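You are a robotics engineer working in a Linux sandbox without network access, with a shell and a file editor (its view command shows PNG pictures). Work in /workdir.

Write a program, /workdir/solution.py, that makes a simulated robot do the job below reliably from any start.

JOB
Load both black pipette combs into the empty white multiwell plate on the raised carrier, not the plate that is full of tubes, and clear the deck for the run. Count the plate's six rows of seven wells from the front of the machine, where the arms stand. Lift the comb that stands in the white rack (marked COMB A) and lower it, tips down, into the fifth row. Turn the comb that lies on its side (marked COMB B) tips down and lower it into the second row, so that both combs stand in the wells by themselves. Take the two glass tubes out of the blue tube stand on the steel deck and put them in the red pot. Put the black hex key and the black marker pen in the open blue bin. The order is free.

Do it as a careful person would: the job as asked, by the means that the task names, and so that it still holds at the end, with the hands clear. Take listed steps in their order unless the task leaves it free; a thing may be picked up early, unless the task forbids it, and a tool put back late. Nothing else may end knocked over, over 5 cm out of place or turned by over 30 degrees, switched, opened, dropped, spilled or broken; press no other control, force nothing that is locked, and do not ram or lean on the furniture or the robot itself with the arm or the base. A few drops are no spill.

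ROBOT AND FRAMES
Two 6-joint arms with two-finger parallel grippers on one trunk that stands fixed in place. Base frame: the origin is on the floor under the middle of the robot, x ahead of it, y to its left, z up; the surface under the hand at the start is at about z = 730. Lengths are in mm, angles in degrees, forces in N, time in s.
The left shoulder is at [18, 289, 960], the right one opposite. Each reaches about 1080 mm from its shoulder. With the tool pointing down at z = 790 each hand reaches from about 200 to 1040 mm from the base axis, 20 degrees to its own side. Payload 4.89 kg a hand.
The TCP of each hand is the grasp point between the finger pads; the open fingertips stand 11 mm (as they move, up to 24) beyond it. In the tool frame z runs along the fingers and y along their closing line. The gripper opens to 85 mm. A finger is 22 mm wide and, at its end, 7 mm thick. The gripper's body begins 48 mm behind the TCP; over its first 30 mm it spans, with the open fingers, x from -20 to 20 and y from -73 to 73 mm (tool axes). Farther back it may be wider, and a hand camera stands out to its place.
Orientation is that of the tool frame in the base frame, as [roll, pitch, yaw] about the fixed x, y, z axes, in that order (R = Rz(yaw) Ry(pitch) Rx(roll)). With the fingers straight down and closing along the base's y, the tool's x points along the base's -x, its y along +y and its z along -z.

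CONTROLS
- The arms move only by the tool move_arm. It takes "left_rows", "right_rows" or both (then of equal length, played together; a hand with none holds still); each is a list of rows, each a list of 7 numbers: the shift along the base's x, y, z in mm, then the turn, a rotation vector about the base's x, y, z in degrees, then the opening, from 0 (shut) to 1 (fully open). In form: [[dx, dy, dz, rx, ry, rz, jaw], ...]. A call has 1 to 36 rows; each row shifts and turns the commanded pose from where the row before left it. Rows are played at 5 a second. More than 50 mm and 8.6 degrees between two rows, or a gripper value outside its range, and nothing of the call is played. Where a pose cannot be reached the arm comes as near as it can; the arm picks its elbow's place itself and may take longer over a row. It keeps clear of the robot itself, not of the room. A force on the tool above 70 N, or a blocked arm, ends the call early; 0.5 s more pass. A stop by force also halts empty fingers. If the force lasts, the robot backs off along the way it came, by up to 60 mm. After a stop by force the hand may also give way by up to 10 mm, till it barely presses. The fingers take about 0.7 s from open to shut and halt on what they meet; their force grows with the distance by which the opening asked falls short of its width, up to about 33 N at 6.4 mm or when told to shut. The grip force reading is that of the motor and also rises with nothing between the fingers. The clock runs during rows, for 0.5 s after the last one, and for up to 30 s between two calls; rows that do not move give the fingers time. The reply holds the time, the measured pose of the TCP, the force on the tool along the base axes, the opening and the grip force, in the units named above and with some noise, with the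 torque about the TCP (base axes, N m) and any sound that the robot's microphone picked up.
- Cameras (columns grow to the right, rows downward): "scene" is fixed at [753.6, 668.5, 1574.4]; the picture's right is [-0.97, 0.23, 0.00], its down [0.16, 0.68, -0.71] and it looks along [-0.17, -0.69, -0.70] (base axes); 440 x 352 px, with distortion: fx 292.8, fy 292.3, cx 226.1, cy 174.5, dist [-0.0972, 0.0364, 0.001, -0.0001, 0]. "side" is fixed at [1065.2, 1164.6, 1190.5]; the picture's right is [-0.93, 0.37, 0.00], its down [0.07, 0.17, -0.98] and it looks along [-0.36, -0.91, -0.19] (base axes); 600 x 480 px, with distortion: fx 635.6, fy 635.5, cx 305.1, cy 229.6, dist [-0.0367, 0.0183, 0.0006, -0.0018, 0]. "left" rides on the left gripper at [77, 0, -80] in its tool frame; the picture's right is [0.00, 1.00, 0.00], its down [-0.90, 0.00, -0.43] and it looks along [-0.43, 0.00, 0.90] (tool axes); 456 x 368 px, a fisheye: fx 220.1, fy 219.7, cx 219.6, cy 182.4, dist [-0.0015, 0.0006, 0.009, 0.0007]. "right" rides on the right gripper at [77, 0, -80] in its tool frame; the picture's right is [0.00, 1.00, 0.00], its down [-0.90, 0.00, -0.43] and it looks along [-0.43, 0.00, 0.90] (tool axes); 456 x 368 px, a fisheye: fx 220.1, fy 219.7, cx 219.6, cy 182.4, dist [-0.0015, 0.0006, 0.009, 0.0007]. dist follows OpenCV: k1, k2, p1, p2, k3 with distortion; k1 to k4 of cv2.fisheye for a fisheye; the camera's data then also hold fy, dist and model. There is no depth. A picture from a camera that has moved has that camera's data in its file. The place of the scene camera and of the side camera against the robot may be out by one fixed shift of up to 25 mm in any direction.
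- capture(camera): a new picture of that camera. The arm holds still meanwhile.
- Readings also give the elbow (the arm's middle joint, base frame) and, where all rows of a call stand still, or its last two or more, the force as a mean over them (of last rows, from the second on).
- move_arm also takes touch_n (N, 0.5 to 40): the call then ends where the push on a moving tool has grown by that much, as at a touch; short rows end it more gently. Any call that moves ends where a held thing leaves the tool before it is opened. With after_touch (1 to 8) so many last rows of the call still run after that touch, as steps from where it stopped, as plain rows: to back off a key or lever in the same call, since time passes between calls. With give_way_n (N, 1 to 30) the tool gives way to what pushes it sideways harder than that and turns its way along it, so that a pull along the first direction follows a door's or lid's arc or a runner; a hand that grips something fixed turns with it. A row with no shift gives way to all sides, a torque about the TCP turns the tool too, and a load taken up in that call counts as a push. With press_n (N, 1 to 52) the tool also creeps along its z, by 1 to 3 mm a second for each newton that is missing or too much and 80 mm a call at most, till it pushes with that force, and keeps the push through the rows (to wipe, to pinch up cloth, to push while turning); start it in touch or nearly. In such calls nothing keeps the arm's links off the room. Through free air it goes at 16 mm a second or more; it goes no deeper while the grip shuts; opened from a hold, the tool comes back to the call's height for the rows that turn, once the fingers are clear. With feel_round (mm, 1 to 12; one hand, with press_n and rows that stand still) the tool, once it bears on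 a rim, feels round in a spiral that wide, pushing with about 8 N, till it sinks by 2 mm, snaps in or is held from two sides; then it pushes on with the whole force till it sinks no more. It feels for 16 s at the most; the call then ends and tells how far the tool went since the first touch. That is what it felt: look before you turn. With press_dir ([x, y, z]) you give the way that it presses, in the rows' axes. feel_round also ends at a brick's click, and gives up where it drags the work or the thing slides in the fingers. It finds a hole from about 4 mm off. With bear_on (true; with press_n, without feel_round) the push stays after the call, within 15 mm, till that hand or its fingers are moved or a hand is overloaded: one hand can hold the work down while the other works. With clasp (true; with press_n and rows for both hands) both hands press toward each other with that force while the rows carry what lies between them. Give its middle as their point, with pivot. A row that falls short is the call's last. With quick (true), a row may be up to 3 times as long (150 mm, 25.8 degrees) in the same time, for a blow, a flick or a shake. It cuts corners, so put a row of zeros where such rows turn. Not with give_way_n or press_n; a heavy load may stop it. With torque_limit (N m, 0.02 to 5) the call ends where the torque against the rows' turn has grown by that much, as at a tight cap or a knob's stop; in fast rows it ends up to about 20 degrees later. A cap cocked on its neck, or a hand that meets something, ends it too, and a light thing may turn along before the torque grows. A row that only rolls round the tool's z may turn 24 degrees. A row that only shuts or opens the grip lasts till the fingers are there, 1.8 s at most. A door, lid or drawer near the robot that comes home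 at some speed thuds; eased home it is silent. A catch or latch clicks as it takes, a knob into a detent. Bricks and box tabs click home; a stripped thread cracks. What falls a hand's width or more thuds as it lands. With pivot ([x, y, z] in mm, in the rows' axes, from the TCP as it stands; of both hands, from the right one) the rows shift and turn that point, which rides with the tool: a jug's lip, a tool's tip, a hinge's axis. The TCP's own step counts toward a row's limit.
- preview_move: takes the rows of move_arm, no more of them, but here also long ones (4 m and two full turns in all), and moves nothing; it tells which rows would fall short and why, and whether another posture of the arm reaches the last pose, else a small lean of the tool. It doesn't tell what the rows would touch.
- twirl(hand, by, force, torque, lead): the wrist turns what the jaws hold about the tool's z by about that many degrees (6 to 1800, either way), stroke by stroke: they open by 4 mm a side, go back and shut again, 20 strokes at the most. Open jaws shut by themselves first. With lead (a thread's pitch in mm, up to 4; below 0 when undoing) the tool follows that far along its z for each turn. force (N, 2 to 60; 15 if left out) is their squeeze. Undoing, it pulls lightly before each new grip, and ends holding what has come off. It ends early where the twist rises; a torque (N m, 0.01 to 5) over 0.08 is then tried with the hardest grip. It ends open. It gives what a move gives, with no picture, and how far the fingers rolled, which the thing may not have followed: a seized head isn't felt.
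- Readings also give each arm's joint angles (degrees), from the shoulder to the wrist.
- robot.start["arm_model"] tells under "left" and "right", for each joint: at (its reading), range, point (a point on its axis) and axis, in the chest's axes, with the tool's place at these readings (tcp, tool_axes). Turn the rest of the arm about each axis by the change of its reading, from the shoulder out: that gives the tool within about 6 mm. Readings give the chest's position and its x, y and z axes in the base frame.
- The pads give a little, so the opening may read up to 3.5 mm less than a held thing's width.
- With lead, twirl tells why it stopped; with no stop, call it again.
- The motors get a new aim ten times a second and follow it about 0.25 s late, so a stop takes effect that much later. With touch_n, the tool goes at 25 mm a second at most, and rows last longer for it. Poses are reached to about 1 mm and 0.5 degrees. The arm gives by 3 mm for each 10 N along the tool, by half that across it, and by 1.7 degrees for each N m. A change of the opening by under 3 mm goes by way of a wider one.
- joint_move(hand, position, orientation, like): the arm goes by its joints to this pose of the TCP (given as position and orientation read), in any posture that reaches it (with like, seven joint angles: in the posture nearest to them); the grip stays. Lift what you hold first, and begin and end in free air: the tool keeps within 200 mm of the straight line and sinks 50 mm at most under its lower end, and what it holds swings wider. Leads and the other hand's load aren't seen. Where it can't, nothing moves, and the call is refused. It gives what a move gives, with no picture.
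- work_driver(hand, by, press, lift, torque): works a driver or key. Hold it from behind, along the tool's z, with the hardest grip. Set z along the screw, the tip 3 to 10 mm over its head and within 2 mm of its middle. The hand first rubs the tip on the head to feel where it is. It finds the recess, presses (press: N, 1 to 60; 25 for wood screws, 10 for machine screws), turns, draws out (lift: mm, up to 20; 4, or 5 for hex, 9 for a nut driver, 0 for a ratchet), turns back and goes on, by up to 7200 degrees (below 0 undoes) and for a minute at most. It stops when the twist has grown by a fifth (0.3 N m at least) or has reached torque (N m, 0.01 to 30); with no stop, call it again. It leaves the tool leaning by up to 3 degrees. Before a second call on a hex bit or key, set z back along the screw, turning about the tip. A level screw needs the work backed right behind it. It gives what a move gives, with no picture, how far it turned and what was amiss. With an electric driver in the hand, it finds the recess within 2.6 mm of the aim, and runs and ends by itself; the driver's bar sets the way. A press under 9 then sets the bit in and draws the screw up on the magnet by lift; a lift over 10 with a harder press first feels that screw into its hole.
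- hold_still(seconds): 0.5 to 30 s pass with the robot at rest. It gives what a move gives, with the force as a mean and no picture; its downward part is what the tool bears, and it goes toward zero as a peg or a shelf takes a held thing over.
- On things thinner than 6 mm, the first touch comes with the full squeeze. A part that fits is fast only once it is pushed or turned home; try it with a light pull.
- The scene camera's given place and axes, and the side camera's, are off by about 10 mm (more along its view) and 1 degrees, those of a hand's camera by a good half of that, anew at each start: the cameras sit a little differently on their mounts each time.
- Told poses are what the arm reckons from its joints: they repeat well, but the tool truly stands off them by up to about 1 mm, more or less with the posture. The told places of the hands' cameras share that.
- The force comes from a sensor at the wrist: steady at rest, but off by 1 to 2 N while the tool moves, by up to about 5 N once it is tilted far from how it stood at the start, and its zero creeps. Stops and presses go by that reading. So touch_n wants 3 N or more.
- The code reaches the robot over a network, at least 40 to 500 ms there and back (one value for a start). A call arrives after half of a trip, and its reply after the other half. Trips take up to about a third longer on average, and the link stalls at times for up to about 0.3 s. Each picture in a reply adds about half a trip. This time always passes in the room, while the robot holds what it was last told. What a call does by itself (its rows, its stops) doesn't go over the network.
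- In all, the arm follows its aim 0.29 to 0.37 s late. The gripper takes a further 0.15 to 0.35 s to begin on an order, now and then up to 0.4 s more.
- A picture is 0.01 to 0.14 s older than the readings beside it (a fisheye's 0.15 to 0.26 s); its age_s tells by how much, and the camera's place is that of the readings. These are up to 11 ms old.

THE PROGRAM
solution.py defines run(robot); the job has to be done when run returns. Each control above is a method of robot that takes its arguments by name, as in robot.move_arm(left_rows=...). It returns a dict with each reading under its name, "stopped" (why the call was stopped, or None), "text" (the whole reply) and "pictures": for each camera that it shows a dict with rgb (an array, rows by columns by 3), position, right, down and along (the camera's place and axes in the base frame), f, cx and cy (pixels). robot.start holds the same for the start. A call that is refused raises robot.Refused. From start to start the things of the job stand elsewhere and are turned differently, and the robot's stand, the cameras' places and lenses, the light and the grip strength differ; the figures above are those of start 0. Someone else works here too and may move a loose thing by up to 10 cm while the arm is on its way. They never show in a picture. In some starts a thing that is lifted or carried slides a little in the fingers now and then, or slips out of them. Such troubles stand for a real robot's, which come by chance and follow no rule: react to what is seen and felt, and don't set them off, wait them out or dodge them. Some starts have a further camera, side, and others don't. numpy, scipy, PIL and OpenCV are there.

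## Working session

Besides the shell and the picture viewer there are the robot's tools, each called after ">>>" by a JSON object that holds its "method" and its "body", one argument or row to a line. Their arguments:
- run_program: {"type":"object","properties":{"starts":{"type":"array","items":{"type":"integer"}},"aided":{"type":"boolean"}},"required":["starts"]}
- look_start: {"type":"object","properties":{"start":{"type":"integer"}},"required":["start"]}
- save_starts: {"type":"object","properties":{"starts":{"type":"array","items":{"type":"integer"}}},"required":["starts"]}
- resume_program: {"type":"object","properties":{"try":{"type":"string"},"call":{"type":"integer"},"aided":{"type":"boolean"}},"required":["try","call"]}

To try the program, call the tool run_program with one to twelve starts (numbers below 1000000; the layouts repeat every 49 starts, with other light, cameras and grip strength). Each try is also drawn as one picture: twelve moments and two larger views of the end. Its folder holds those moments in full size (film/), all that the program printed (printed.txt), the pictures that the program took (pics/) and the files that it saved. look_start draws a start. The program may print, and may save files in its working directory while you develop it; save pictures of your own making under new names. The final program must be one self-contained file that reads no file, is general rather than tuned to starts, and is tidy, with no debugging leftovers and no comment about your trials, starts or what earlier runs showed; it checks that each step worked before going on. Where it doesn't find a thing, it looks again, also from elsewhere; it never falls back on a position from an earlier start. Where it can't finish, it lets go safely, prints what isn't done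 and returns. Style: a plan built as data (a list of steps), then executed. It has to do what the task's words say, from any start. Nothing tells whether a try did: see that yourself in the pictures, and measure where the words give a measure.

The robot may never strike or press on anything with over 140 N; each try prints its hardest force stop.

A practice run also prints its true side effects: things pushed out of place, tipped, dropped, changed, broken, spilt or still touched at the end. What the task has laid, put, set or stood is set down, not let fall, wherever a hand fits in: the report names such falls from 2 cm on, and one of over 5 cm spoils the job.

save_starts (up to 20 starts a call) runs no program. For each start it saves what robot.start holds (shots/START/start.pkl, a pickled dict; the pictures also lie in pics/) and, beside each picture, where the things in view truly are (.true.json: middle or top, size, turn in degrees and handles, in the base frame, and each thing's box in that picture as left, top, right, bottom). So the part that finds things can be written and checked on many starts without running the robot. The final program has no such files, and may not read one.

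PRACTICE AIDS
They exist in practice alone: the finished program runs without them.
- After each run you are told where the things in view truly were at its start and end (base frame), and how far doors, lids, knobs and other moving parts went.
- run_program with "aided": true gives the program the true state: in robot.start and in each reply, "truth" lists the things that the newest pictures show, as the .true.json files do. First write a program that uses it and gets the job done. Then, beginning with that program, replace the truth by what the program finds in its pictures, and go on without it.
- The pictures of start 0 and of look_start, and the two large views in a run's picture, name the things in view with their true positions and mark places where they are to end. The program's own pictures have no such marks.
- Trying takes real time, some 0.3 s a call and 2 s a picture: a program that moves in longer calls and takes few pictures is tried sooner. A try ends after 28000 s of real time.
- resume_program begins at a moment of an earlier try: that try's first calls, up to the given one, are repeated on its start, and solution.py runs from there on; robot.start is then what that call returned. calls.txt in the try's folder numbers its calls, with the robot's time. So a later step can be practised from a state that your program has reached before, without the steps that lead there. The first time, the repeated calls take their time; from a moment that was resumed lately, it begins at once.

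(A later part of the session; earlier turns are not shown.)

```bash
cd /workdir && cat src/p4_things.py src/p5_cell.py
```

```text
# ---------------------------------------------------------------- the things of the job

class Rest:
    """A way to lie on a level surface, and a point that then stands out in a layer of the picture."""

    def __init__(self, layer, mark, attitude=np.eye(4)):
        self.layer, self.mark, self.attitude = layer, mark, attitude


class Thing:
    """A kind of thing: its shape, the room it takes, how it can lie, and the least score of a true fit.

    After a turn by the period it looks the same.
    """

    def __init__(self, shape, bulk, rests, least, period=360):
        self.shape, self.bulk, self.rests, self.least, self.period = shape, bulk, rests, least, period
        self.middle = (shape.corners.min(0) + shape.corners.max(0)) / 2
        self.radius = np.linalg.norm(shape.corners - self.middle, axis=1).max()
        self.points = np.vstack([box_points(*box[:2], 14) for box in bulk])

    def lowest(self, pose):
        return apply(pose, self.shape.corners)[:, 2].min()

    def track(self, views, pose, reach=2.0, free=False):
        """(score, pose) of the best fit within some grains of a pose; on the same level unless free."""
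        spread = reach * self.shape.grain
        swing = np.degrees(spread / self.radius) if self.period else 0.0
        return self.shape.search(views, pose, [spread, spread, spread * free, swing * free, swing * free, swing],
                                 shift(apply(pose, self.middle)))

    def guesses(self, view, rest, level, allowed):
        """Rough (agreement, pose) pairs: the best few for each patch of marks in a picture."""
        step, found = 1.3 * self.shape.grain, []
        lever = np.linalg.norm(self.shape.corners - rest.mark, axis=1).max()
        stride = 30 / np.ceil(30 / np.degrees(1.3 * step / lever))
        fan = sorted(np.arange(stride / 2 - 15, 15, stride), key=abs) if self.period else [0]
        mark = apply(rest.attitude, rest.mark)
        centred = shift(-mark[:2], level - min(self.lowest(rest.attitude), 0)) @ rest.attitude
        spots = view.on_level(view.marks(rest.layer), apply(centred, rest.mark)[2])
        steep = unit(view.eye - spots)[:, 2] > 0.6
        spots = np.unique(np.round(spots[steep & allowed(spots) & view.shows(spots), :2] / step), axis=0)
        patches = np.floor(spots * step / 90)
        for patch in np.unique(patches, axis=0):
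            here, best = spots[(patches == patch).all(1)] * step, []
            here = here[np.argsort(np.linalg.norm(here - here.mean(0), axis=1))]
            for yaw in range(0, self.period or 1, 30):
                trials = np.repeat([turn(Z, yaw + more) @ centred for more in fan], len(here), axis=0)
                trials[:, :2, 3] += np.tile(here, (len(fan), 1))
                value = self.shape.agreement([view], trials, 1.0)
                best.append((value.max(), trials[value.argmax()]))
            found += sorted(best, key=lambda guess: -guess[0])[:4]
        return found

    def spot(self, views, rest, level, allowed):
        """(score, pose) of the best fit anywhere in the pictures that is allowed."""
        def showing(pose):
            return [view for view in views if view.shows(apply(pose, [rest.mark]))[0]]

        guesses = [(value + self.shape.agreement(showing(pose), pose[None], 1.0)[0], pose)
                   for view in views for value, pose in self.guesses(view, rest, level, allowed)
                   if showing(pose) and allowed(apply(pose, self.points)).mean() > 0.7]
        tried = []
        for _, pose in sorted(guesses, key=lambda guess: -guess[0]):
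            if len(tried) < 8 and all(np.any(np.greater(apart(pose, other), (self.shape.grain, 10)))
                                      for other in tried):
                tried.append(pose)
        return best_fit(self.track(showing(pose), pose, 1.2) for pose in tried)


def pipette(y=0.0):
    """The parts of one glass tube that stands on its white tip."""
    return [rod(0, y, 4, 3.4, 17.1, PLAIN, crease=0), rod(0, y, 7.3, 25.6, 90.3, GLASS, opaque=False, crease=0),
            rod(0, y, 11.5, 90.3, 92, PLAIN, opaque=False, crease=0)]


def comb_shape():
    """Origin at the middle tip, x from the glass toward the back plate, z along the handle."""
    parts = [block((0, -100, 61), (25, 100, 89.9), BLACK, crease=0),
             block((9.6, -100, 52.5), (25, 100, 62), BLACK, crease=0),
             block((11.5, -100, 87), (25, 100, 100.3), BLACK, crease=0),
             block((25, -100, 60.5), (30.2, 100, 100.3), PLAIN), block((11.5, -100, 100.3), (30.2, 100, 105.2), PLAIN),
             block((5.1, -51.5, 105.2), (30.6, 51.5, 114), CREAM), block((2.7, -29, 114), (31, 29, 120.8), CREAM),
             block((-0.5, -100, 76.8), (0.5, 100, 81.2), WHITE, crease=0), rod(HANDLE_X, 0, 12.5, 120.8, 161, PLAIN)]
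    for y in WELLS.holes[:7, 1]:
        parts += pipette(y) + [rod(0, y, 8.2, 76.8, 81.2, GLASS, crease=0)]
    return Shape(parts, 6.0)


def bin_shape():
    """Origin under the middle of the floor, x toward the low front."""
    blue = dict(look=[(BLUE, 1, 1.0)], crease=0)
    walls = [prism([(side * 66, 0), (side * 70, 0), (side * 75, 124.5), (side * 71, 124.5)], -114, 114,
                   pose=turn(unit(X + Y + Z), 120), **blue) for side in (-1, 1)]
    return Shape(walls + [block((-111, -69, 0), (111, 69, 5), **blue), block((111, -69, 0), (117, 69, 69), **blue),
                          block((-112, -72, 0), (-110, 72, 114), **blue),
                          block((-117, -74, 113), (-107, 74, 124.5), **blue)], 14.0)


HANDLE_X = 16.5
FLOOR = 5.0                                  # of the pot and the bin, above the deck
LYING = shift(0, 0, 9) @ turn(Y, 90)

COMB = Thing(comb_shape(),
             [((-7, -92, 0), (7, 92, 52)), ((-12, -101, 52), (31, 101, 105)), ((3, -52, 105), (31, 52, 121)),
              ((4, -12.5, 121), (29, 12.5, 161), 12.5)],
             [Rest(GREY, (14, 14, 58), turn(Y, 90)), Rest(DETAIL, (30, 0, 108), turn(Y, -86))], 0.33)
BIN = Thing(bin_shape(),
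            [((-118, -76, 0), (118, -66.5, 65)), ((-118, -76, 65), (118, -69.5, 126)),
             ((-118, 66.5, 0), (118, 76, 65)), ((-118, 69.5, 65), (118, 76, 126)),
             ((-118, -76, 0), (-109, 76, 110)), ((-118, -76, 110), (-100, 76, 126)),
             ((108, -76, 0), (118, 76, 70))],
            [Rest(BLUE, (0, 0, 60))], 0.2)
POT = Thing(Shape([rod(0, 0, 38.7, 0, 86, [(RED, 1, 1.0)], taper=1.22, crease=0)], 10.0),
            [((-47, -47, 0), (47, 47, 86), 47, 5)], [Rest(RED, (0, 0, 60))], 0.3, period=0)
STAND = Thing(Shape([block((-20.3, -92.7, 15), (20.3, 92.7, 50.5), [(BLUE, 1, 1.0)])], 8.0),
              [((-21, -93, 0), (21, 93, 50)), ((-25, -97, 0), (25, 97, 9))], [Rest(BLUE, (0, 0, 50))], 0.3, period=180)
TUBE = Thing(Shape(pipette(), 3.0),
             [((-7.5, -7.5, 0), (7.5, 7.5, 88), 7.5), ((-11.5, -11.5, 88), (11.5, 11.5, 92), 11.5)],
             [], 0.2)
PEN = Thing(Shape([rod(0, 0, 9, 18, 67, BLACK, pose=LYING, crease=0.7),
                   rod(0, 0, 8.3, -60.5, 18, GLASS, pose=LYING, crease=0),
                   rod(0, 0, 8.4, -67.5, -60.5, BLACK, pose=LYING, crease=0.7)], 6.0, slim=True,
                  tones=[[(x, 0, 9) for x in np.linspace(*span, 7)] for span in ((28, 60), (-50, 8))]),
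            [((-68, -9, 0), (68, 9, 18))], [Rest(GREY, (42, 0, 9))], 0.4)
KEY = Thing(Shape([block((-47.5, -2.5, 1), (44, 2.5, 4), BLACK, crease=0),
                   block((42.5, 1, 1), (47.5, 33, 4), BLACK, crease=0)], 3.5, slim=True),
            [((-48, -3, 0), (48, 3, 5)), ((42, -3, 0), (48, 33, 5))],
            [Rest(GREY, (20, 0, 2.5), shift(0, 0, 2.5) @ turn(X, roll) @ shift(0, 0, -2.5)) for roll in (0, 180)], 0.4)

# How a lying tube shows in the relief: (brightness, from and to along it, from and to beside its axis)
TUBE_PATTERN = [(1.2, 2, 16, -1, 4), (-0.8, 17, 22, -1, 4), (0.45, 23, 95, -1, 2.5),
                (-0.55, 24, 90, 5.5, 8), (-1.3, 89, 94, 7, 12)]


def lying_tubes(views, middle, reach, pitch=1.25):
    """(likeness, pose) of what looks most like a tube on the deck near a point, the best first.

    Glass on steel has next to no edges, so the pictures are laid over each other on the deck
    and their fine detail is compared with the pattern of a tube.
    """
    span = np.arange(-reach - 55, reach + 55, pitch)
    ground = np.stack(np.meshgrid(span + middle[0], span + middle[1], [DECK + 8]), -1)[:, :, 0]
    sheet, count = np.zeros((2, len(span), len(span)), np.float32)
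    for view in views:
        shown = view.shows(ground.reshape(-1, 3)).reshape(sheet.shape) & (unit(view.eye - ground)[..., 2] > 0.6)
        shown = cv2.erode(shown.astype(np.uint8), np.ones((9, 9), np.uint8))
        sheet += np.tanh(pick(view.relief(), view.project(ground)) / 0.03) * shown
        count += shown
    sheet /= np.maximum(count, 1)
    power = sheet ** 2 + np.where(count > 0, 0.004, 0.1).astype(np.float32)
    xs, ys = np.meshgrid(*[np.arange(-48, 49) * pitch] * 2)
    found = []
    for yaw in range(0, 360, 3):
        local = (xs + 1j * ys) * np.exp(-1j * np.radians(yaw))
        along, beside = local.real + 46, np.abs(local.imag)
        pattern = sum(value * ((a < along) & (along < b) & (c < beside) & (beside < d))
                      for value, a, b, c, d in TUBE_PATTERN)
        window = ((-8 < along) & (along < 100) & (beside < 17)).astype(float)
        pattern = (cv2.GaussianBlur(pattern, (0, 0), 1.0) - cv2.GaussianBlur(pattern, (0, 0), 2.6)) * window
        likeness = cv2.filter2D(sheet, -1, pattern / np.linalg.norm(pattern)) \
            / np.sqrt(cv2.filter2D(power, -1, window).clip(1e-3))
        likeness[np.hypot(*np.meshgrid(span, span)) > reach] = 0
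        top = np.unravel_index(likeness.argmax(), likeness.shape)
        found.append((likeness[top], shift(ground[top]) @ turn(Z, yaw) @ turn(Y, 86) @ shift(0, 0, -46)))
    distinct = []
    for fit in sorted(found, key=lambda fit: -fit[0]):
        if all(np.linalg.norm(apply(fit[1] - pose, TUBE.middle)) > 40 for _, pose in distinct):
            distinct.append(fit)
    return distinct


# ---------------------------------------------------------------- what the robot knows of the deck

THINGS = {"bin": BIN, "pot": POT, "stand": STAND, "pen": PEN, "key": KEY, "tube": TUBE,
          "comb A": COMB, "comb B": COMB}

# The machine as boxes in the frame of the empty plate's wells, and the rack in that of its free holes
MACHINE = {"carrier": [((-140, -385, -52), (140, 128, 14)), ((-98, -430, -260), (140, 30, -52))],
           "conveyor": [((195, -600, -70), (420, 900, 43)), ((145, -600, -260), (195, 130, -17)),
                        ((145, 505, -260), (195, 900, -17))],
           "under the conveyor": [((195, -600, -260), (420, 900, -70))],
           "panel": [((-285, -800, -260), (0, -505, -147))],
           "left end": [((0, 640, -260), (420, 1000, -107)), ((-280, 700, -260), (0, 900, -217)),
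                        ((-280, 880, -260), (0, 1100, 3))]}
RACK = ((-88, -112, -44), (32, 112, 0))
WELL_TOP, WELL_BOTTOM = 12.0, -24.0           # from the level at which the wells look dark
RACK_ROWS, RACK_DEPTH = 68.0, 38.0

# Where the cameras look first, and the hand attitudes (heading, lean, spin) that calibrate them
PLATE_LOOKOUTS = [(830, -180), (890, -240), (890, -110), (750, -240), (750, -110), (830, 20), (830, -380)]
RACK_LOOKOUTS = [(680, 340), (720, 260), (720, 420), (600, 340), (780, 340), (660, 160), (660, 520)]
SURVEY_LOOKOUTS = [(450, -430), (450, -130), (660, -130), (470, 150), (640, -450), (680, 150)]
REAR_LOOKOUTS = [(880, 100), (880, 380), (470, 420), (670, 400), (800, -120)]
PLATE_ATTITUDES = [(0, 20, -130), (-30, 30, -100), (30, 30, -100), (-60, 30, -160),
                   (0, 30, 100), (0, 15, 140), (90, 30, 120)]
RACK_ATTITUDES = [(0, 25, -90, -25), (-90, 30, -90, -25), (180, 30, -60, -25), (0, -22, 0, 0),
                  (180, 30, 60, 25), (135, 30, 90, 25), (0, 25, 90, 25)]


class Cell:
    """The two arms, and the poses of all that has been found so far."""

    def __init__(self, robot):
        self.robot, self.reading = robot, robot.start
        self.left, self.right = Arm(self, "left"), Arm(self, "right")
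        self.plate, self.rack = None, None
        self.poses, self.lost = {}, {}
        self.tubes_in_pot, self.glass_in_pot = 0, 0.0
        self.obstacles = {"deck": [Obstacle(np.eye(4), (150, -1500, 0), (1600, 1500, DECK))],
                          "unseen deck": [Obstacle(np.eye(4), (280, -1500, 0), (1600, 1500, DECK + 170))],
                          "unseen machine": [Obstacle(np.eye(4), (600, -700, 0), (1600, 20, DECK + 290))]}

    def other(self, arm):
        return self.left if arm is self.right else self.right

    def note(self, name, pose):
        """Remember where a thing is; None if it is in a hand or lost."""
        self.poses[name] = pose
        self.obstacles[name] = [] if pose is None else [Obstacle(pose, *box) for box in THINGS[name].bulk]

    def lose(self, name, pose):
        """Forget a thing, but not where it was last."""
        self.lost[name] = apply(pose, THINGS[name].middle)
        self.note(name, None)

    def whereabouts(self, name):
        pose = self.poses.get(name)
        return self.lost.get(name, self.rack[:3, 3]) if pose is None else apply(pose, THINGS[name].middle)

    def arm_for(self, name):
        """The nearer arm for a comb; for the rest the right one, as far as it reaches well."""
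        left, right = (np.linalg.norm((self.whereabouts(name) - arm.chain.base)[:2])
                       for arm in (self.left, self.right))
        return self.right if right < left or (right < 800 and THINGS[name] is not COMB) else self.left

    def around(self, name):
        """The obstacles that can hide a thing or be in its place."""
        skip = (name, "deck", "unseen deck", "under the conveyor", "key", "tube")
        return [box for key, group in self.obstacles.items() if key not in skip for box in group]

    def covered(self, name, views):
        for view in views:
            view.covers = self.around(name)
        return views

    def park(self, arm):
        side = 1 if arm is self.left else -1
        goal = shift(320, 600 * side, 1180) @ pointing(20 * side)
        if apart(arm.pose, goal)[0] > 30:
            arm.travel(goal, settle=0)

    def use(self, arm):
        self.park(self.other(arm))
        return arm

    def look_at(self, arm, point, distance, spin=0):
        """A picture of a point from above, with the least lean that the arm's reach allows."""
        heading = arm.heading(point)
        return arm.look_from(viewpoint(point, distance + more, pointing(heading + veer, lean, spin))
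                             for lean in (0, 12, 24, 36, 48) for more in (0, 60) for veer in (0, 25, -25))

    # -- the fixed things, which also calibrate the cameras

    def _calibrate(self, arm, grid, lookouts, viewpoints):
        for lookout in lookouts:
            view = arm.look_from(lookout)
            rough = grid.find(view) if view else None
            if rough is not None:
                views = [view] + [arm.look_from(choices) for choices in viewpoints(rough[:3, 3])]
                try:
                    pose, arm.mount = grid.calibrate([view for view in views if view])
                    return pose
                except Failed as trouble:
                    print(f"{arm.side} camera: {trouble}")
        raise Failed("no grid of holes found")

    def find_plate(self):
        def above(point, heading, lean, spin):
            return [shift(point) @ pointing(heading, lean + more, spin) @ shift(-LENS) for more in (0, 6, 12)]

        self.plate = self._calibrate(
            self.use(self.right), WELLS,
            [above((x, y, DECK + 550), 0, 20, -130) for x, y in PLATE_LOOKOUTS],
            lambda middle: [above(middle + (-5, 0, 230), *attitude) for attitude in PLATE_ATTITUDES])
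        del self.obstacles["unseen machine"]
        self.obstacles.update({name: [Obstacle(self.plate, *box) for box in boxes]
                               for name, boxes in MACHINE.items()})

    def find_rack(self):
        self.rack = self._calibrate(
            self.use(self.left), RACK_HOLES,
            [[shift(x, y, DECK + 420) @ pointing(0, -12) @ shift(-LENS)] for x, y in RACK_LOOKOUTS],
            lambda middle: [[viewpoint(middle, distance, pointing(*attitude[:3]), 10, attitude[3])
                             for distance in (260, 300, 340)] for attitude in RACK_ATTITUDES])
        self.obstacles["rack"] = [Obstacle(self.rack, *RACK)]
        for name, point, distance in (("comb A", apply(self.rack, (-RACK_ROWS, 0, 60)), 260),
                                      ("comb B", np.array([*REAR_LOOKOUTS[0], DECK]), 380)):
            self.lost[name] = point
            view = self.look_at(self.left, point, distance)
            if view:
                self.accept(name, *(self.in_rack(name, view) if name == "comb A" else self.lying(name, [view])))

    def row(self, number):
        """The frame of a comb that stands upright in this row, counted from the front."""
        return self.plate @ shift(WELLS.holes[7 * (number - 1), 0], 0, WELL_BOTTOM)

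    # -- the loose things

    def accept(self, name, score, pose, part=1.0):
        """Note a fit if it is good enough; True if it is."""
        good = score > part * THINGS[name].least
        if good:
            self.note(name, pose)
        return good

    def standing(self, name, views, guess):
        """(score, pose) of a comb that stands in holes near a guess."""
        return COMB.shape.search(self.covered(name, views), guess, [3, 2, 3, 0.7, 6, 1.5], guess @ shift(0, 0, 35))

    def in_rack(self, name, view):
        """(score, pose) of a comb that stands or leans in the holes of the rack."""
        self.covered(name, [view])
        guesses = [self.rack @ shift(row, 0, 0) @ turn(Z, facing) @ turn(Y, lean)
                   @ shift(0, 0, 0.2 * abs(lean) - RACK_DEPTH) for row in (-RACK_ROWS, 0)
                   for facing in (0, 180) for lean in range(-35, 36, 5)]
        guesses.sort(key=lambda guess: -COMB.shape.agreement([view], guess[None], 1.0)[0])
        return best_fit(self.standing(name, [view], guess) for guess in guesses[:6])

    def across_rack(self, name, view):
        """(score, pose) of a comb that lies on the rack or against it."""
        self.covered(name, [view])
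        guesses = []
        for facing, lean, x in itertools.product((0, 180), range(-120, 121, 10), range(-210, 151, 10)):
            attitude = turn(Z, facing) @ turn(Y, lean) @ shift(-COMB.middle)
            points = apply(attitude, COMB.points)
            borne = (RACK[0][0] < points[:, 0] + x) & (points[:, 0] + x < RACK[1][0])
            heights = points[:, 2] - np.where(borne, RACK[1][2], RACK[0][2])
            feet = points[heights < heights.min() + 8, 0]
            if borne[heights < heights.min() + 8].any() and feet.min() < 0 < feet.max():
                trials = np.array([self.rack @ placed(x, y, -heights.min(), yaw) @ attitude
                                   for y in sorted(range(-80, 81, 8), key=abs)
                                   for yaw in sorted(range(-20, 21, 4), key=abs)])
                value = COMB.shape.agreement([view], trials, 1.0)
                guesses.append((value.max(), trials[value.argmax()]))
        guesses.sort(key=lambda guess: -guess[0])
        return best_fit(COMB.track([view], guess, 1.2, free=True) for _, guess in guesses[:8])

    def lying(self, name, views):
        """(score, pose) of a thing that is anywhere on the open deck in these pictures."""
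        def allowed(points):
            room = np.min([box.distance(points) for box in self.around(name)], axis=0)
            return (room > -2) & (points[:, 0] > 200) & (np.hypot(points[:, 0], points[:, 1]) < 1200)

        thing = THINGS[name]
        return best_fit(thing.spot(self.covered(name, views), rest, DECK, allowed) for rest in thing.rests)

    def spot(self, name, view):
        """Look for a thing anywhere in a picture; True if it is there."""
        fits = [self.lying(name, [view])]
        if THINGS[name] is COMB and np.linalg.norm((view.eye - self.rack[:3, 3])[:2]) < 300:
            fits += [self.in_rack(name, view), self.across_rack(name, view)]
        return self.accept(name, *best_fit(fits))

    def confirm(self, name, view):
        """Find a thing again in a picture, where it was or anywhere else; True if it is there."""
        score, pose = THINGS[name].track(self.covered(name, [view]), self.poses[name])
        if THINGS[name] is COMB:
            more, free = COMB.track([view], pose, 0.8, free=True)
            if more > score + 0.03 or abs(COMB.lowest(pose) - DECK) > 0.1:
                score, pose = more, free
        return self.accept(name, score, pose, 0.8 if THINGS[name].shape.slim else 1.0) or self.spot(name, view)

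    def survey(self):
        """Find the loose things in pictures of the whole deck."""
        arm, views = self.use(self.right), []
        for x, y in SURVEY_LOOKOUTS:
            views += filter(None, [self.look_at(arm, np.array([x, y, DECK]), 420)])
            if len(views) >= 4 and all([self.accept(name, *self.lying(name, views))
                                        for name in ("bin", "pot", "stand")]):
                break
        else:
            raise Failed("the bin, the pot and the stand were not all seen")
        self.obstacles.pop("unseen deck", None)
        for name in ("pen", "key"):
            self.accept(name, *self.lying(name, views))

    def lookouts(self, name):
        """The points of the deck to search for a thing, beginning where it was last."""
        last = np.r_[self.whereabouts(name)[:2], DECK]
        points = [np.array([x, y, DECK]) for x, y in SURVEY_LOOKOUTS + REAR_LOOKOUTS]
        return [last] + sorted(points, key=lambda point: np.linalg.norm(point - last))

    def look_closely(self, name, arm):
        """Find a thing again from near by; True if it is there."""
        if self.poses.get(name) is not None:
            for distance, spin in ((180, 0), (330, 60)):
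                view = self.look_at(self.use(arm or self.arm_for(name)), self.whereabouts(name),
                                    distance + THINGS[name].radius, spin)
                if view and self.confirm(name, view):
                    return True
            self.lose(name, self.poses[name])
        return False

    def locate(self, name, arm=None):
        """The pose of a thing from a close picture; it is searched for if it isn't where it was."""
        if self.look_closely(name, arm):
            return self.poses[name]
        for spin, point in itertools.product((0, 70), self.lookouts(name)):
            view = self.look_at(self.use(arm or (self.left if point[1] > 0 else self.right)), point, 380, spin)
            if view and self.spot(name, view) and self.look_closely(name, arm):
                return self.poses[name]
        raise Lost(f"the {name} is nowhere to be seen")
```

```bash
cd /workdir && sed -n 1,345p src/p6_job.py
```

```text
# ---------------------------------------------------------------- taking and putting

def roomiest(options, room, enough, what):
    """The first option with enough room, or else the one with the most."""
    best = (0.0, None)
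    for option in options:
        best = max(best, (room(option), option), key=lambda pair: pair[0])
        if best[0] >= enough:
            break
    if best[1] is None:
        raise Failed(f"no room for the hand {what}")
    return best[1]


def resting(point, orientation, width):
    """The tool pose whose fingertips, shut on this width, come down to a point and no lower."""
    sag = 11 * abs(orientation[2, 0]) + (width / 2 + 7) * abs(orientation[2, 1])
    return backed(shift(point + sag * Z) @ orientation, fingertip(width))


def approach(cell, arm, name, plan, opening, look_again, away=backed):
    """Stand over a thing with a grasp for it that a last picture from there has borne out."""
    cell.use(arm)
    for _ in range(4):
        before = cell.poses[name]
        grasp = plan(before)
        arm.opening = opening
        arm.travel(away(grasp, 100))
        if not look_again(arm.look()):
            cell.lose(name, before)
            raise Failed(f"the {name} is no longer there")
        distance, angle = apart(before, cell.poses[name])
        if distance < 8 and angle < 6:
            return cell.poses[name] @ inverse(before) @ grasp
    raise Failed(f"the {name} keeps moving")


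def close_in(arm, grasp):
    """Go down to a grasp, ready to stop if something is in the way."""
    arm.line(shift(0.5 * (arm.pose - grasp)[:3, 3]) @ grasp, 20)
    if arm.feel(grasp, 7.0, 5.0):
        raise Failed("the fingers met something on the way")
    arm.trim(grasp)


def take(cell, arm, name, width, opening):
    """Shut the fingers on a thing toward an opening, and make sure that it is between them."""
    arm.grip(opening)
    if not arm.grips(width):
        raise Failed(f"the fingers missed the {name}")
    arm.held = Held(name, inverse(arm.pose) @ cell.poses[name], width, [cell.poses[name]])
    cell.note(name, None)


def carry(arm, curve, speed):
    """Take the held thing off its place along a curve of the tool, and remember the way back."""
    arm.held.way += [curve(part) @ arm.held.pose for part in np.linspace(0, 1, 9)[1:]]
    arm.follow(curve, speed)


def over(cell, arm, vessel, plan, height):
    """Carry the held thing over its place in a vessel that a last picture from there has borne out."""
    for _ in range(4):
        if cell.poses[vessel] is None:
            cell.locate(vessel, arm)
        before, goal = cell.poses[vessel], plan()
        if goal is None:
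            raise Failed(f"no room for the hand in the {vessel}")
        arm.travel(lifted(goal, height))
        if not cell.confirm(vessel, arm.look()):
            cell.locate(vessel, arm)
            continue
        distance, angle = apart(before, cell.poses[vessel])
        if distance < 8 and angle < 6:
            goal = cell.poses[vessel] @ inverse(before) @ goal
            arm.trim(lifted(goal, height))
            return goal
    raise Failed(f"the {vessel} keeps moving")


def lower(arm, goal, margin):
    """Lower the held thing until it rests on the floor of a vessel."""
    arm.held.free_at = arm.pose[2, 3]
    if not arm.feel(lifted(goal, margin), 8.0, 5.0):
        arm.feel(lifted(goal, -6), 3.5, 1.6)
    if arm.pose[2, 3] - goal[2, 3] > 25:
        raise Failed(f"the {arm.held.name} caught on something above the floor")


def let_go(cell, arm, spare, away):
    """Open the fingers by so much and draw the hand away; the thing is noted where it was let go."""
    held, arm.held = arm.held, None
    cell.note(held.name, arm.pose @ held.pose)
    arm.grip(held.width + spare)
    arm.line(away(arm.pose), 20)


def plan_slide(arm, name, pose, grasps, gap, places):
    """(grasp in the thing's frame, place) to slide a thing over the deck to one of these places.

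    Where hand or thing are hemmed in at the start, they need only get no closer to anything.
    """
    free = dict(gap=gap, ignore=("deck", name))
    grasp = roomiest(grasps, lambda grasp: arm.room([backed(grasp, 100), grasp], **free), gap / 3, f"at the {name}")
    grip = inverse(pose) @ grasp
    load = apply(inverse(grip), THINGS[name].points)
    cramped, crowded = (max(0.0, 10 - arm.room([grasp], load=points, **free)) for points in (None, load))

    def room(there):
        way = [grasp, there @ grip]
        return min(arm.room(way + [backed(way[1], 110)], **free) + cramped, arm.room(way, load=load, **free) + crowded)

    return grip, roomiest(places, lambda there: room(there) - 6, 2, f"to slide the {name}")


def slide(cell, arm, there, spare):
    """Slide the held thing over the deck to a new pose, and leave it there."""
    start, goal = arm.pose, there @ inverse(arm.held.pose)
    carry(arm, lambda part: lifted(blend(start, goal, part), min(1.5, 12 * part, 12 - 12 * part)), 10)
    let_go(cell, arm, spare, lambda pose: backed(pose, 110))


def put_back(cell, arm):
    """Take the held thing back the way it came, and set it down."""
    *way, top = [pose @ inverse(arm.held.pose) for pose in arm.held.way]
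    if arm.held.free_at > arm.pose[2, 3]:
        arm.line(lifted(arm.pose, arm.held.free_at - arm.pose[2, 3]), 14)
    try:
        arm.travel(top)
    except Failed:
        way = [lifted(arm.pose, DECK - arm.pose[2, 3])]
    for pose in way[::-1]:
        if arm.feel(pose, 10.0):
            break
    let_go(cell, arm, 14, lambda pose: backed(pose, 100))


def recover(cell):
    """After a failed step: set down what is held, and get both hands clear."""
    for arm in (cell.left, cell.right):
        try:
            if arm.held:
                put_back(cell, arm)
            elif arm.clearance(arm.joints) < 20 or arm.pose[2, 3] < DECK + 100:
                arm.grip(max(arm.opening, arm.gap + 8))
                arm.line(backed(arm.pose, 90), 14)
        except (Failed, cell.robot.Refused) as trouble:
            print(f"{arm.side} arm: {trouble}")


# ---------------------------------------------------------------- pen and key into the bin

class Hold:
    """How to take a thing that lies flat: the points and directions of its bars, its thickness,
    the opening to ask for, and the (lean, roll) of the hand with which it can be lifted or only slid."""

    def __init__(self, bars, width, opening, lifting, sliding):
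        self.bars, self.width, self.opening = bars, width, opening
        self.lifting, self.sliding = list(lifting), list(sliding)
        self.gap = width + 9

    def grasps(self, pose, slants):
        """Grasps with the fingertips on the deck, the most upright and central ones first."""
        options = []
        for (rank, (point, along)), flip, (lean, roll) in itertools.product(enumerate(self.bars), (0, 180), slants):
            orientation = pointing(bearing(pose[:3, :3] @ along) + flip, lean) @ turn(X, roll)
            options.append((abs(lean) + 12 * rank + 2.5 * abs(roll),
                            resting(np.r_[apply(pose, point)[:2], DECK + 0.8], orientation, self.width)))
        return [grasp for _, grasp in sorted(options, key=lambda option: option[0])]


LEANS = (0, 10, -10, 18, -18, 26, -26, 34, -34, 45, -45)
KEY_CORNER = (44.6, 0, 0)
HOLDS = {"pen": Hold([((x, 0, 0), X) for x in (3, 25, -20, 45, -45)], 17.0, 13.0,
                     itertools.product(LEANS[:7], (0, 12, -12)),
                     itertools.product(LEANS, (0, 12, -12, 21, -21, 30, -30))),
         "key": Hold([((x, 0, 0), X) for x in (14, 22, -15, -34)] + [((44.6, 22, 0), Y)], 5.5, 3.5,
                     [(0, 0)], itertools.product(LEANS, [0]))}


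def place_in_bin(cell, arm, name, held, width):
    """(room, tool pose) that lays the thing on the bin's floor with the hand clear of the walls."""
    points, options = apply(held, THINGS[name].points), []
    lean = np.degrees(np.arctan(held[0, 2] / held[2, 2]))          # of the tool, when the thing is level
    for heading, slope, x in itertools.product((180, 0), (0, -8, 8), range(-70, 71, 14)):
        orientation = pointing(heading, lean + slope)
        spread = apply(orientation, points)
        goal = cell.poses["bin"] @ shift(x, 0, FLOOR - spread[:, 2].min()) @ orientation
        joints = arm.chain.solve(goal)
        if joints is not None:
            room = arm.clearance(joints, width + 11, points, ("deck", "pen", "key"))
            beside = arm.clearance(joints, width + 11, points, ("deck", "bin", name))
            options.append((min(room, 4) + 0.1 * min(beside, 8) - 0.1 * abs(slope) - 0.001 * abs(x), room, goal))
    for _, room, goal in sorted(options, key=lambda option: -option[0])[:8]:
        if arm.room([lifted(goal, 150), goal], gap=width, load=points, ignore=("deck", "pen", "key")) > room - 1:
            return room, goal
    return -np.inf, None


def rocking(grasp, key):
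    """The tool's curve that rocks an upright pinch toward the key's corner, with the fingertips on the deck."""
    tip = apply(grasp, (0, 0, fingertip(0)))
    axis = np.cross(Z, grasp[:3, 0]) * np.sign(grasp[:3, 0] @ (apply(key, KEY_CORNER) - tip))
    return lambda part: lifted(turned(grasp, tip, axis, 15 * part), 11 * np.sin(np.radians(15 * part)) - 0.5)


def lifting_room(arm, name, pose, grasp):
    way = [backed(grasp, 100), grasp] + [rocking(grasp, pose)(1.0)] * (name == "key")
    return arm.room(way, gap=HOLDS[name].gap, ignore=("deck", name)) - 2.5


def lifting_grasp(cell, arm, name, pose):
    """A grasp across a thing that lies on the deck, from which it can also be laid in the bin."""
    hold = HOLDS[name]

    def room(grasp):
        here = lifting_room(arm, name, pose, grasp)
        return here if here <= 0 else min(here, 3 * place_in_bin(cell, arm, name, inverse(grasp) @ pose, hold.width)[0])

    return roomiest(hold.grasps(pose, hold.lifting), room, 9, f"at the {name}")


def pinch(cell, arm, name, plan):
    """Shut the fingers on a flat thing while their tips bear on the deck; the pose at which they met it."""
    hold = HOLDS[name]
    grasp = approach(cell, arm, name, plan, hold.gap, lambda view: cell.confirm(name, view))
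    close_in(arm, lifted(grasp, 6))
    arm.feel(lifted(grasp, -5), 4.0, 1.0)
    touch = arm.pose
    if touch[2, 3] > grasp[2, 3] + 3.5:
        raise Failed(f"the fingers came down on top of the {name}")
    arm.press(2.5)
    take(cell, arm, name, hold.width, hold.opening)
    return touch


def seat_key(arm, touch):
    """The pads first hold the key by two edges; rocking them rolls it onto its flats, which hold well."""
    across_edges, curve = arm.gap, rocking(touch, arm.pose @ arm.held.pose)
    for _ in range(2):
        arm.follow(curve, 10, settle=2)
        arm.follow(lambda part: curve(1 - part), 10, settle=2)
        if arm.gap < across_edges - 0.4:
            break


def slide_clear(cell, arm, name):
    """Slide a flat thing away from what keeps the hand from lifting it."""
    hold, pose = HOLDS[name], cell.poses[name]
    steps = sorted(itertools.product(range(-200, 201, 20), repeat=2), key=np.linalg.norm)[1:]
    places = (there for there in (shift(*step, 0) @ pose for step in steps)
              if any(lifting_room(arm, name, there, grasp) > 15 for grasp in hold.grasps(there, [(0, 0)])[:2]))
    grip, there = plan_slide(arm, name, pose, hold.grasps(pose, hold.sliding), hold.gap, places)
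    pinch(cell, arm, name, lambda now: now @ grip)
    slide(cell, arm, there, 8)


def within_bin(cell, points):
    return (np.abs(apply(inverse(cell.poses["bin"]), points)[..., :2]) < (112, 69)).all(-1)


def lies_in_bin(cell, name):
    """Look into the bin for a thing."""
    thing, arm = THINGS[name], cell.use(cell.right)
    for spin in (0, 70, -70):
        view = cell.look_at(arm, apply(cell.poses["bin"], (0, 0, FLOOR)), 280, spin)
        if view and cell.confirm("bin", view):
            fits = [thing.spot(cell.covered(name, [view]), rest, DECK + FLOOR,
                               lambda points: within_bin(cell, points)) for rest in thing.rests]
            if cell.accept(name, *best_fit(fits), 0.8):
                return True
    return False


def stow(cell, name):
    """Take the pen or the key from the deck and lay it in the bin."""
    if cell.poses["bin"] is None:
        cell.locate("bin")
    if within_bin(cell, cell.whereabouts(name)) and lies_in_bin(cell, name):
        return
    try:
        cell.locate(name)
    except Lost:
        if lies_in_bin(cell, name):
            return
        raise
    arm, width = cell.use(cell.arm_for(name)), HOLDS[name].width
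    try:
        lifting_grasp(cell, arm, name, cell.poses[name])
    except Failed:
        slide_clear(cell, arm, name)
    touch = pinch(cell, arm, name, lambda pose: lifting_grasp(cell, arm, name, pose))
    if name == "key":
        seat_key(arm, touch)
    start = arm.pose
    carry(arm, lambda part: backed(start, 100 * part), 20)
    lower(arm, over(cell, arm, "bin", lambda: place_in_bin(cell, arm, name, arm.held.pose, width)[1], 150), 10)
    let_go(cell, arm, 11, lambda pose: lifted(pose, 150))
    if not lies_in_bin(cell, name):
        raise Failed(f"the {name} is not to be seen in the bin")


# ---------------------------------------------------------------- tubes into the pot

STAND_HOLES = [(0, 36.0 * k, 11) for k in range(-2, 3)]          # where a tube's tip rests


def fit_tube(cell, views, guess):
    """(score, pose) of a tube that stands in a hole near a guess."""
    return TUBE.shape.search(cell.covered("tube", views), guess, [0.7, 0.7, 1, 3, 3, 0], guess @ shift(0, 0, 25))


def tube_in_stand(cell, arm):
    """Look from two sides for a tube in the stand; True if there is one."""
    stand = cell.locate("stand", arm)
    views = [arm.look_from(viewpoint(apply(stand, (0, 0, 70)), distance, pointing(heading, lean))
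                           for lean in (12, 24) for distance in (200, 250)) for heading in (-35, 35)]
    fits = [fit_tube(cell, list(filter(None, views)), stand @ shift(hole)) for hole in STAND_HOLES]
    return cell.accept("tube", *best_fit(fits))


def draw_tube(cell, arm):
    """Take a tube by its flange and draw it out of the stand."""
    def plan(pose):
        options = [resting(apply(pose, (0, 0, 78)), pointing(heading, lean), 23)
                   for lean in (0, 10, 20) for heading in (0, 30, -30, 60, -60, 90, -90)]
        return roomiest(options, lambda grasp: arm.room([backed(grasp, 100), grasp], gap=44, ignore=("tube",)),
                        15, "at the tube")

    close_in(arm, approach(cell, arm, "tube", plan, 44, lambda view: cell.accept(
        "tube", *fit_tube(cell, [view], cell.poses["tube"]), 0.7)))
    take(cell, arm, "tube", 23, 18.5)
    start = arm.pose
    carry(arm, lambda part: lifted(start, 100 * part), 12)


def find_lying_tube(cell, arm):
    """The pose of a tube that has fallen on the deck."""
    def tubes_near(point, distance, spins, reach):
        views = list(filter(None, [cell.look_at(arm, point, distance, spin) for spin in spins]))
        for view in views:
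            view.covers = cell.around("tube") + cell.obstacles.get("pen", []) + cell.obstacles.get("key", [])
        return lying_tubes(views, point, reach)
```

```bash
cd /workdir && sed -n 345,680p src/p6_job.py
```

```text
        return lying_tubes(views, point, reach)

    for point in cell.lookouts("tube"):
        for rough, guess in tubes_near(point, 330, (0, 70), 200)[:2]:
            if rough > 0.32:
                likeness, pose = tubes_near(apply(guess, TUBE.middle), 230, (-50, 0, 50), 40)[0]
                if likeness > 0.45:
                    return pose
    raise Lost("a tube is nowhere to be seen")


def pick_up_tube(cell, arm):
    """Take a lying tube aslant, so that one end of it can go down into the pot."""
    found = find_lying_tube(cell, arm)

    def room(option):
        pose, grasp = option
        here = arm.room([backed(grasp, 100), grasp], gap=30, ignore=("deck", "tube"))
        return here if here <= 0 else min(here, place_in_pot(cell, arm, inverse(grasp) @ pose, 15)[0])

    pose, grasp = roomiest([(pose, resting(np.r_[apply(pose, (0, 0, 72 + 0.3 * lean))[:2], DECK + 2.5],
                                           pointing(bearing(pose[:3, 2]), lean), 15))
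                            for lean in (-50, -40, -30, -20, -10)
                            for pose in (found, found @ shift(0, 0, 92) @ turn(X, 180))], room, 8, "at the lying tube")
    cell.note("tube", pose)
    arm.opening = 30
    arm.travel(backed(grasp, 100))
    close_in(arm, grasp)
    take(cell, arm, "tube", 15, 10.0)
    carry(arm, lambda part: backed(grasp, 100 * part), 14)


def place_in_pot(cell, arm, held, width):
    """(room, tool pose) that stands a tube in the pot as low as the hand fits, leaning away from the one before."""
    side, best = (-1) ** cell.tubes_in_pot, (0.0, None)
    for height, flip, lean, heading in itertools.product((0, 12, 24), (0, 180), (7, 16, 25, 34, 42),
                                                         (0, 30, -30, 60, -60, 90, -90, 135, -135, 180)):
        goal = (cell.poses["pot"] @ turn(Z, heading) @ shift(max(17 - 1.15 * lean, -27) * side, 0, FLOOR + height)
                @ turn(Y, lean * side) @ turn(Z, flip - bearing(-held[0, :3])) @ inverse(held))
        way, hand = [lifted(goal, 110), goal], dict(gap=width + 8, load=np.zeros((0, 3)))
        joints = arm.chain.solve(goal) if goal[2, 2] < -0.7 else None
        if joints is not None and 6 * arm.clearance(joints, ignore=("deck", "tube"), **hand) > best[0]:
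            room = min(arm.room(way, ignore=("deck", "pot", "tube"), **hand),
                       6 * arm.room(way, ignore=("deck", "tube"), **hand))
            best = max(best, (room, goal), key=lambda option: option[0])
            if room > 12:
                break
    return best


def one_more_in_pot(cell, arm):
    """Look whether more of the pot's red inside is paled by glass than before."""
    for spin in (0, 70):
        view = cell.look_at(arm, apply(cell.poses["pot"], (0, 0, 80)), 190, spin)
        if view and cell.confirm("pot", view):
            mouth = box_points((-40, -40, 80), (40, 40, 80), 1.0)
            mouth = apply(cell.poses["pot"], mouth[np.hypot(mouth[:, 0], mouth[:, 1]) < 40])
            colours = pick(view.layers(1.0), view.project(mouth[view.shows(mouth)]))
            pale = np.mean(colours[:, RED] < 0.45 * colours[:, GREY])
            if pale > cell.glass_in_pot + 0.035:
                cell.tubes_in_pot, cell.glass_in_pot = cell.tubes_in_pot + 1, pale
                return True
    return False


def discard_tube(cell):
    """Put one more tube into the pot: from the stand, or from the deck if it has fallen."""
    arm = cell.use(cell.right)
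    if cell.poses["pot"] is None:
        cell.locate("pot", arm)
    if "tube" in cell.lost and one_more_in_pot(cell, arm):
        return
    (draw_tube if tube_in_stand(cell, arm) else pick_up_tube)(cell, arm)
    lower(arm, over(cell, arm, "pot", lambda: place_in_pot(cell, arm, arm.held.pose, arm.held.width)[1], 110), 15)
    let_go(cell, arm, 8, lambda pose: lifted(pose, 110))
    pose = cell.poses["tube"]
    cell.note("tube", None)
    if not one_more_in_pot(cell, arm):
        cell.lose("tube", pose)
        raise Failed("the tube is not to be seen in the pot")


# ---------------------------------------------------------------- combs into the plate

HOVER = WELL_TOP - WELL_BOTTOM + 22


def seats(cell, row):
    """Frames to stand a comb in, the best first: its row, or the rack to take it anew from there.

    A comb leans toward its back plate, so both combs should have it on the same side.
    """
    in_rack = cell.rack @ shift(-RACK_ROWS, 0, -RACK_DEPTH)
    return [frame @ turn(Z, facing) for facing in (0, 180) for frame in (cell.row(row), in_rack)]


def seat_room(arm, name, held, frame, spare=12):
    """The room that the arm has to stand a comb, held so, in a frame, with some reach to spare."""
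    points, goal = apply(held, COMB.points), frame @ inverse(held)
    if arm.chain.solve(arm.farther(lifted(goal, HOVER), spare)) is None:
        return -np.inf
    above = arm.room([lifted(goal, HOVER + 30), lifted(goal, HOVER)], gap=25, load=points, ignore=(name,))
    return above if above <= 0 else min(above, arm.room([lifted(goal, HOVER), goal, backed(goal, 70)],
                                                        gap=45, load=points[:0], ignore=(name,)))


def take_standing(cell, name, row):
    """Draw a comb straight up out of the holes it stands in; (arm, frame to stand it in)."""
    def room(option):
        grip, frame = option
        grasp = cell.poses[name] @ grip
        here = arm.room([backed(grasp, 100), grasp, lifted(grasp, 120)], gap=55, ignore=(name,))
        return here if here <= 0 else min(here, seat_room(arm, name, inverse(grip), frame))

    arm = cell.use(cell.right)
    grip, frame = roomiest([(shift(HANDLE_X, 0, 147) @ pointing(heading + facing, lean),
                             cell.row(row) @ turn(Z, facing)) for facing in (0, 180)
                            for lean in (45, 55, 35, 65) for heading in (30, 20, 40, 10)], room, 15, f"at {name}")
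    close_in(arm, approach(cell, arm, name, lambda pose: pose @ grip, 55, lambda view: cell.accept(
        name, *cell.standing(name, [view], cell.poses[name]), 0.85)))
    take(cell, arm, name, 25, 0)
    start, comb = arm.pose, arm.pose @ arm.held.pose
    pivot, axis = apply(comb, (0, 0, 18)), unit(np.cross(comb[:3, 2], Z))
    carry(arm, lambda part: lifted(turned(start, pivot, axis, tilt(comb) * min(1.0, 4 * part)), 120 * part), 12)
    return arm, frame


def lying_grasp(pose, lean, roll=0):
    """A grasp from above on the handle of a lying comb, leaning toward its end and rolled about it."""
    orientation = turn(pose[:3, 2], roll) @ pointing(bearing(pose[:3, 2]), lean + 90 - tilt(pose))
    tips = apply(pose, (HANDLE_X, 0, 136 + 0.27 * abs(lean))) + 10 * orientation[:3, 2]
    return resting(np.r_[tips[:2], max(tips[2] - 5, DECK + 2)], orientation, 25)


def tipping(pose, grasp):
    """The tool's curve that tips a lying comb up, borne by the deck at first, and then lifts it."""
    middle, axis = apply(pose, (HANDLE_X, 0, 83)), unit(np.cross(pose[:3, 2], Z))
    spare = 2 if COMB.lowest(pose) < DECK + 3 and abs(tilt(pose) - 88) < 6 else 60

    def curve(part):
        comb = turned(pose, middle, axis, tilt(pose) * part)
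        rise = COMB.lowest(pose) - COMB.lowest(comb) + spare * part
        return lifted(comb, rise + 120 * max(0.0, (part - 0.55) / 0.45) ** 1.5) @ inverse(pose) @ grasp

    return curve


def tipping_room(arm, name, pose, slant):
    grasp = lying_grasp(pose, *slant)
    if arm.chain.solve(lifted(grasp, 100)) is None:
        return -np.inf
    way = [lifted(grasp, 100)] + [tipping(pose, grasp)(part) for part in np.linspace(0, 1, 7)]
    return arm.room(way, gap=40, ignore=("deck", name))


def glass_grasps(pose):
    """Grasps on one tube of a lying comb, for when its handle is out of reach."""
    for lean, y, spin in itertools.product((0, 12, 24, 36, 48, 60, -15, -30), sorted(WELLS.holes[:7, 1], key=abs), (0, 180)):
        orientation = pointing(bearing(pose[:3, 2]), lean + 90 - tilt(pose), spin)
        tips = apply(pose, (0, y, 39 if lean >= 0 else 33)) + 9 * orientation[:3, 2]
        yield resting(np.r_[tips[:2], max(tips[2] - 4, DECK + 2)], orientation, 14.6)


def slide_comb(cell, arm, name, slant):
    """Slide a lying comb to where the arm can tip it up, or at least take its handle; True if there is a way."""
    pose = cell.poses[name]
    moves = sorted(itertools.product(range(-350, 151, 25), range(-150, 201, 25), range(-180, 180, 15)),
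                   key=lambda move: np.hypot(1.3 * move[0], move[1]) + abs(move[2]))
    places = [shift(dx, dy, 0) @ turned(pose, apply(pose, COMB.middle), Z, swing) for dx, dy, swing in moves]

    def can_tip(there):
        return tipping_room(arm, name, arm.farther(there, 12), slant) > 15

    def can_take(there):
        grasp = lying_grasp(there, 0)
        return arm.room([backed(grasp, 100), grasp], gap=45, ignore=("deck", name)) > 20

    ways = [([lying_grasp(pose, lean) for lean in (0, 8, 16, 22, 28, -10, -22, -35, -50)], 25, 45, 0, can_tip),
            ([] if can_take(pose) else glass_grasps(pose), 14.6, 21.5, 10, can_take)]
    for grasps, width, gap, opening, suits in ways:
        try:
            grip, there = plan_slide(arm, name, pose, grasps, gap, filter(suits, places))
        except Failed:
            continue
        close_in(arm, approach(cell, arm, name, lambda now: now @ grip, gap, lambda view: cell.confirm(name, view)))
        take(cell, arm, name, width, opening)
        slide(cell, arm, there, gap - width)
        return True
    return False


def take_lying(cell, name, row):
    """Turn a lying comb tips down by its handle; (arm, frame to stand it in).

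    If it lies out of reach for that, it is only slid to a better place, and the result is None.
    """
    pose, near = cell.poses[name], cell.arm_for(name)
    for frame, arm in itertools.product(seats(cell, row), (near, cell.other(near))):
        rooms = {(lean, roll): seat_room(arm, name, inverse(lying_grasp(pose, lean, roll)) @ pose, frame)
                 for leans in ((-16, -20), (-35,), (-50,)) for roll in (0, 6, -6, 11, -11) for lean in leans}
        slants = sorted((slant for slant in rooms if rooms[slant] > 2), key=lambda slant: -min(rooms[slant], 12))
        for slant in slants:
            if tipping_room(arm, name, pose, slant) > 8:
                close_in(arm, approach(cell, arm, name, lambda now: lying_grasp(now, *slant), 40,
                                       lambda view: cell.confirm(name, view), lifted))
                take(cell, arm, name, 25, 0)
                carry(arm, tipping(arm.pose @ arm.held.pose, arm.pose), 12)
                return arm, frame
        if slants and slide_comb(cell, arm, name, slants[0]):
            return None
    raise Failed(f"no way to take {name} as it lies")


def measure_held_comb(arm):
    """See how the comb sits in the fingers now: its handle can slide, swing and spin between the pads."""
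    view, held, handle = arm.look(), arm.held.pose, np.array([HANDLE_X, 0, 145])
    pinch = shift(apply(held, handle) * (X + Z)) @ turn(Y, bearing(held[[2, 0], 2]))
    about = arm.pose @ pinch
    moves = np.array(list(itertools.product((0, -3, 3, -6, 6), [0], (0, 3, 6, *range(-3, -28, -3)),
                                            [0], sorted(range(-15, 16, 3), key=abs), (0, -5, 5))), float)
    trials = moved(about @ turn(Z, bearing(held[:3, 0] @ pinch[:3, :3])) @ shift(-handle), moves, about)
    starts = [0]
    for k in np.argsort(-COMB.shape.agreement([view], trials, 0.4)):
        if len(starts) < 6 and np.abs(moves[starts] - moves[k]).sum(1).min() > 8.5:
            starts.append(k)
    score, pose = best_fit(COMB.shape.search([view], trials[k], [2, 0.4, 2, 0.3, 2, 3], about) for k in starts)
    if score < COMB.least:
        arm.stay()
        raise Failed(f"{arm.held.name} is not to be seen in the hand")
    arm.held.pose = inverse(arm.pose) @ pose


def seat(arm, frame):
    """Lower the held comb into a row of holes until its tips rest on their bottoms."""
    measure_held_comb(arm)
    if seat_room(arm, arm.held.name, arm.held.pose, frame, 0) <= 0:
        raise Failed("no room for the hand over the holes")
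    arm.travel(lifted(frame, HOVER + 15) @ inverse(arm.held.pose))
    for dx, dy in ((0, 0), (0, 0), (2.5, 0), (-2.5, 0), (0, 2.5), (0, -2.5), (5, 0), (-5, 0)):
        aim = shift(dx, dy, 0) @ frame
        for _ in range(3):
            measure_held_comb(arm)
            distance, angle = apart(arm.pose @ arm.held.pose, lifted(aim, HOVER))
            arm.line(lifted(aim, HOVER) @ inverse(arm.held.pose), 10, settle=2)
            if distance < 2 and angle < 1.5:
                break
        goal = aim @ inverse(arm.held.pose)
        arm.trim(lifted(goal, HOVER))
        arm.held.free_at = arm.pose[2, 3]
        arm.feel(lifted(goal, -8), 6.0, 2.5)
        if arm.pose[2, 3] - goal[2, 3] < 6:
            return
        arm.line(lifted(goal, HOVER), 8, settle=2)
    raise Failed("the tips do not go into the holes")


def stands_in_row(cell, name, row):
    """Look whether a comb stands in its row, down to the bottom of the wells."""
    frame = cell.row(row)
    if np.linalg.norm((cell.whereabouts(name) - frame[:3, 3])[:2]) > 60:
        return False
    arm = cell.use(cell.arm_for(name))
    for spin in (0, 40, -40):
        view = cell.look_at(arm, apply(frame, (0, 0, 100)), 230, spin)
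        if view:
            score, pose = best_fit(cell.standing(name, [view], frame @ turn(Z, facing) @ turn(Y, 6))
                                   for facing in (0, 180))
            miss = np.abs(apply(inverse(frame), pose[:3, 3]))
            if (miss < (8, 6, 6)).all() and tilt(pose) < 13 and cell.accept(name, score, pose, 0.85):
                return True
    return False


def load_comb(cell, name, row):
    """Bring a comb, wherever it stands or lies, to stand in its row."""
    for _ in range(6):
        if stands_in_row(cell, name, row):
            return
        if cell.poses.get(name) is None or tilt(cell.poses[name]) > 45:
            cell.locate(name)
        taken = (take_standing if tilt(cell.poses[name]) <= 45 else take_lying)(cell, name, row)
        if taken:
            seat(*taken)
            let_go(cell, taken[0], 20, lambda pose: backed(pose, 70))
    raise Failed(f"{name} is not seen standing in row {row}")


# ---------------------------------------------------------------- the plan

# (title, action, its arguments, whether the later steps depend on it)
PLAN = [("find the empty plate", Cell.find_plate, (), True),
        ("find the rack", Cell.find_rack, (), True),
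        ("survey the deck", Cell.survey, (), True),
        ("first tube into the pot", discard_tube, (), False),
        ("second tube into the pot", discard_tube, (), False),
        ("hex key into the bin", stow, ("key",), False),
        ("marker pen into the bin", stow, ("pen",), False),
        ("comb A into the fifth row", load_comb, ("comb A", 5), False),
        ("comb B into the second row", load_comb, ("comb B", 2), False),
        ("comb A still in its row", load_comb, ("comb A", 5), False),
        ("left hand clear", lambda cell: cell.park(cell.left), (), False),
        ("right hand clear", lambda cell: cell.park(cell.right), (), False)]


def attempt(cell, title, action, arguments):
    """Try a step up to eight times, or until two searches have failed; True if it worked."""
    left = 8
    while left > 0:
        try:
            action(cell, *arguments)
            print(f"done: {title}")
            return True
        except (Failed, cell.robot.Refused, ArithmeticError, ValueError) as trouble:
            print(f"{title}: {trouble}")
            left -= 4 if isinstance(trouble, Lost) else 1
            recover(cell)
    return False


def run(robot):
    cell, undone = Cell(robot), []
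    for number, (title, action, arguments, vital) in enumerate(PLAN):
        if not attempt(cell, title, action, arguments):
            undone.append(title)
            if vital:
                undone += [step[0] for step in PLAN[number + 1:]]
                break
    print("not done: " + "; ".join(undone) if undone else "the job is done")
```

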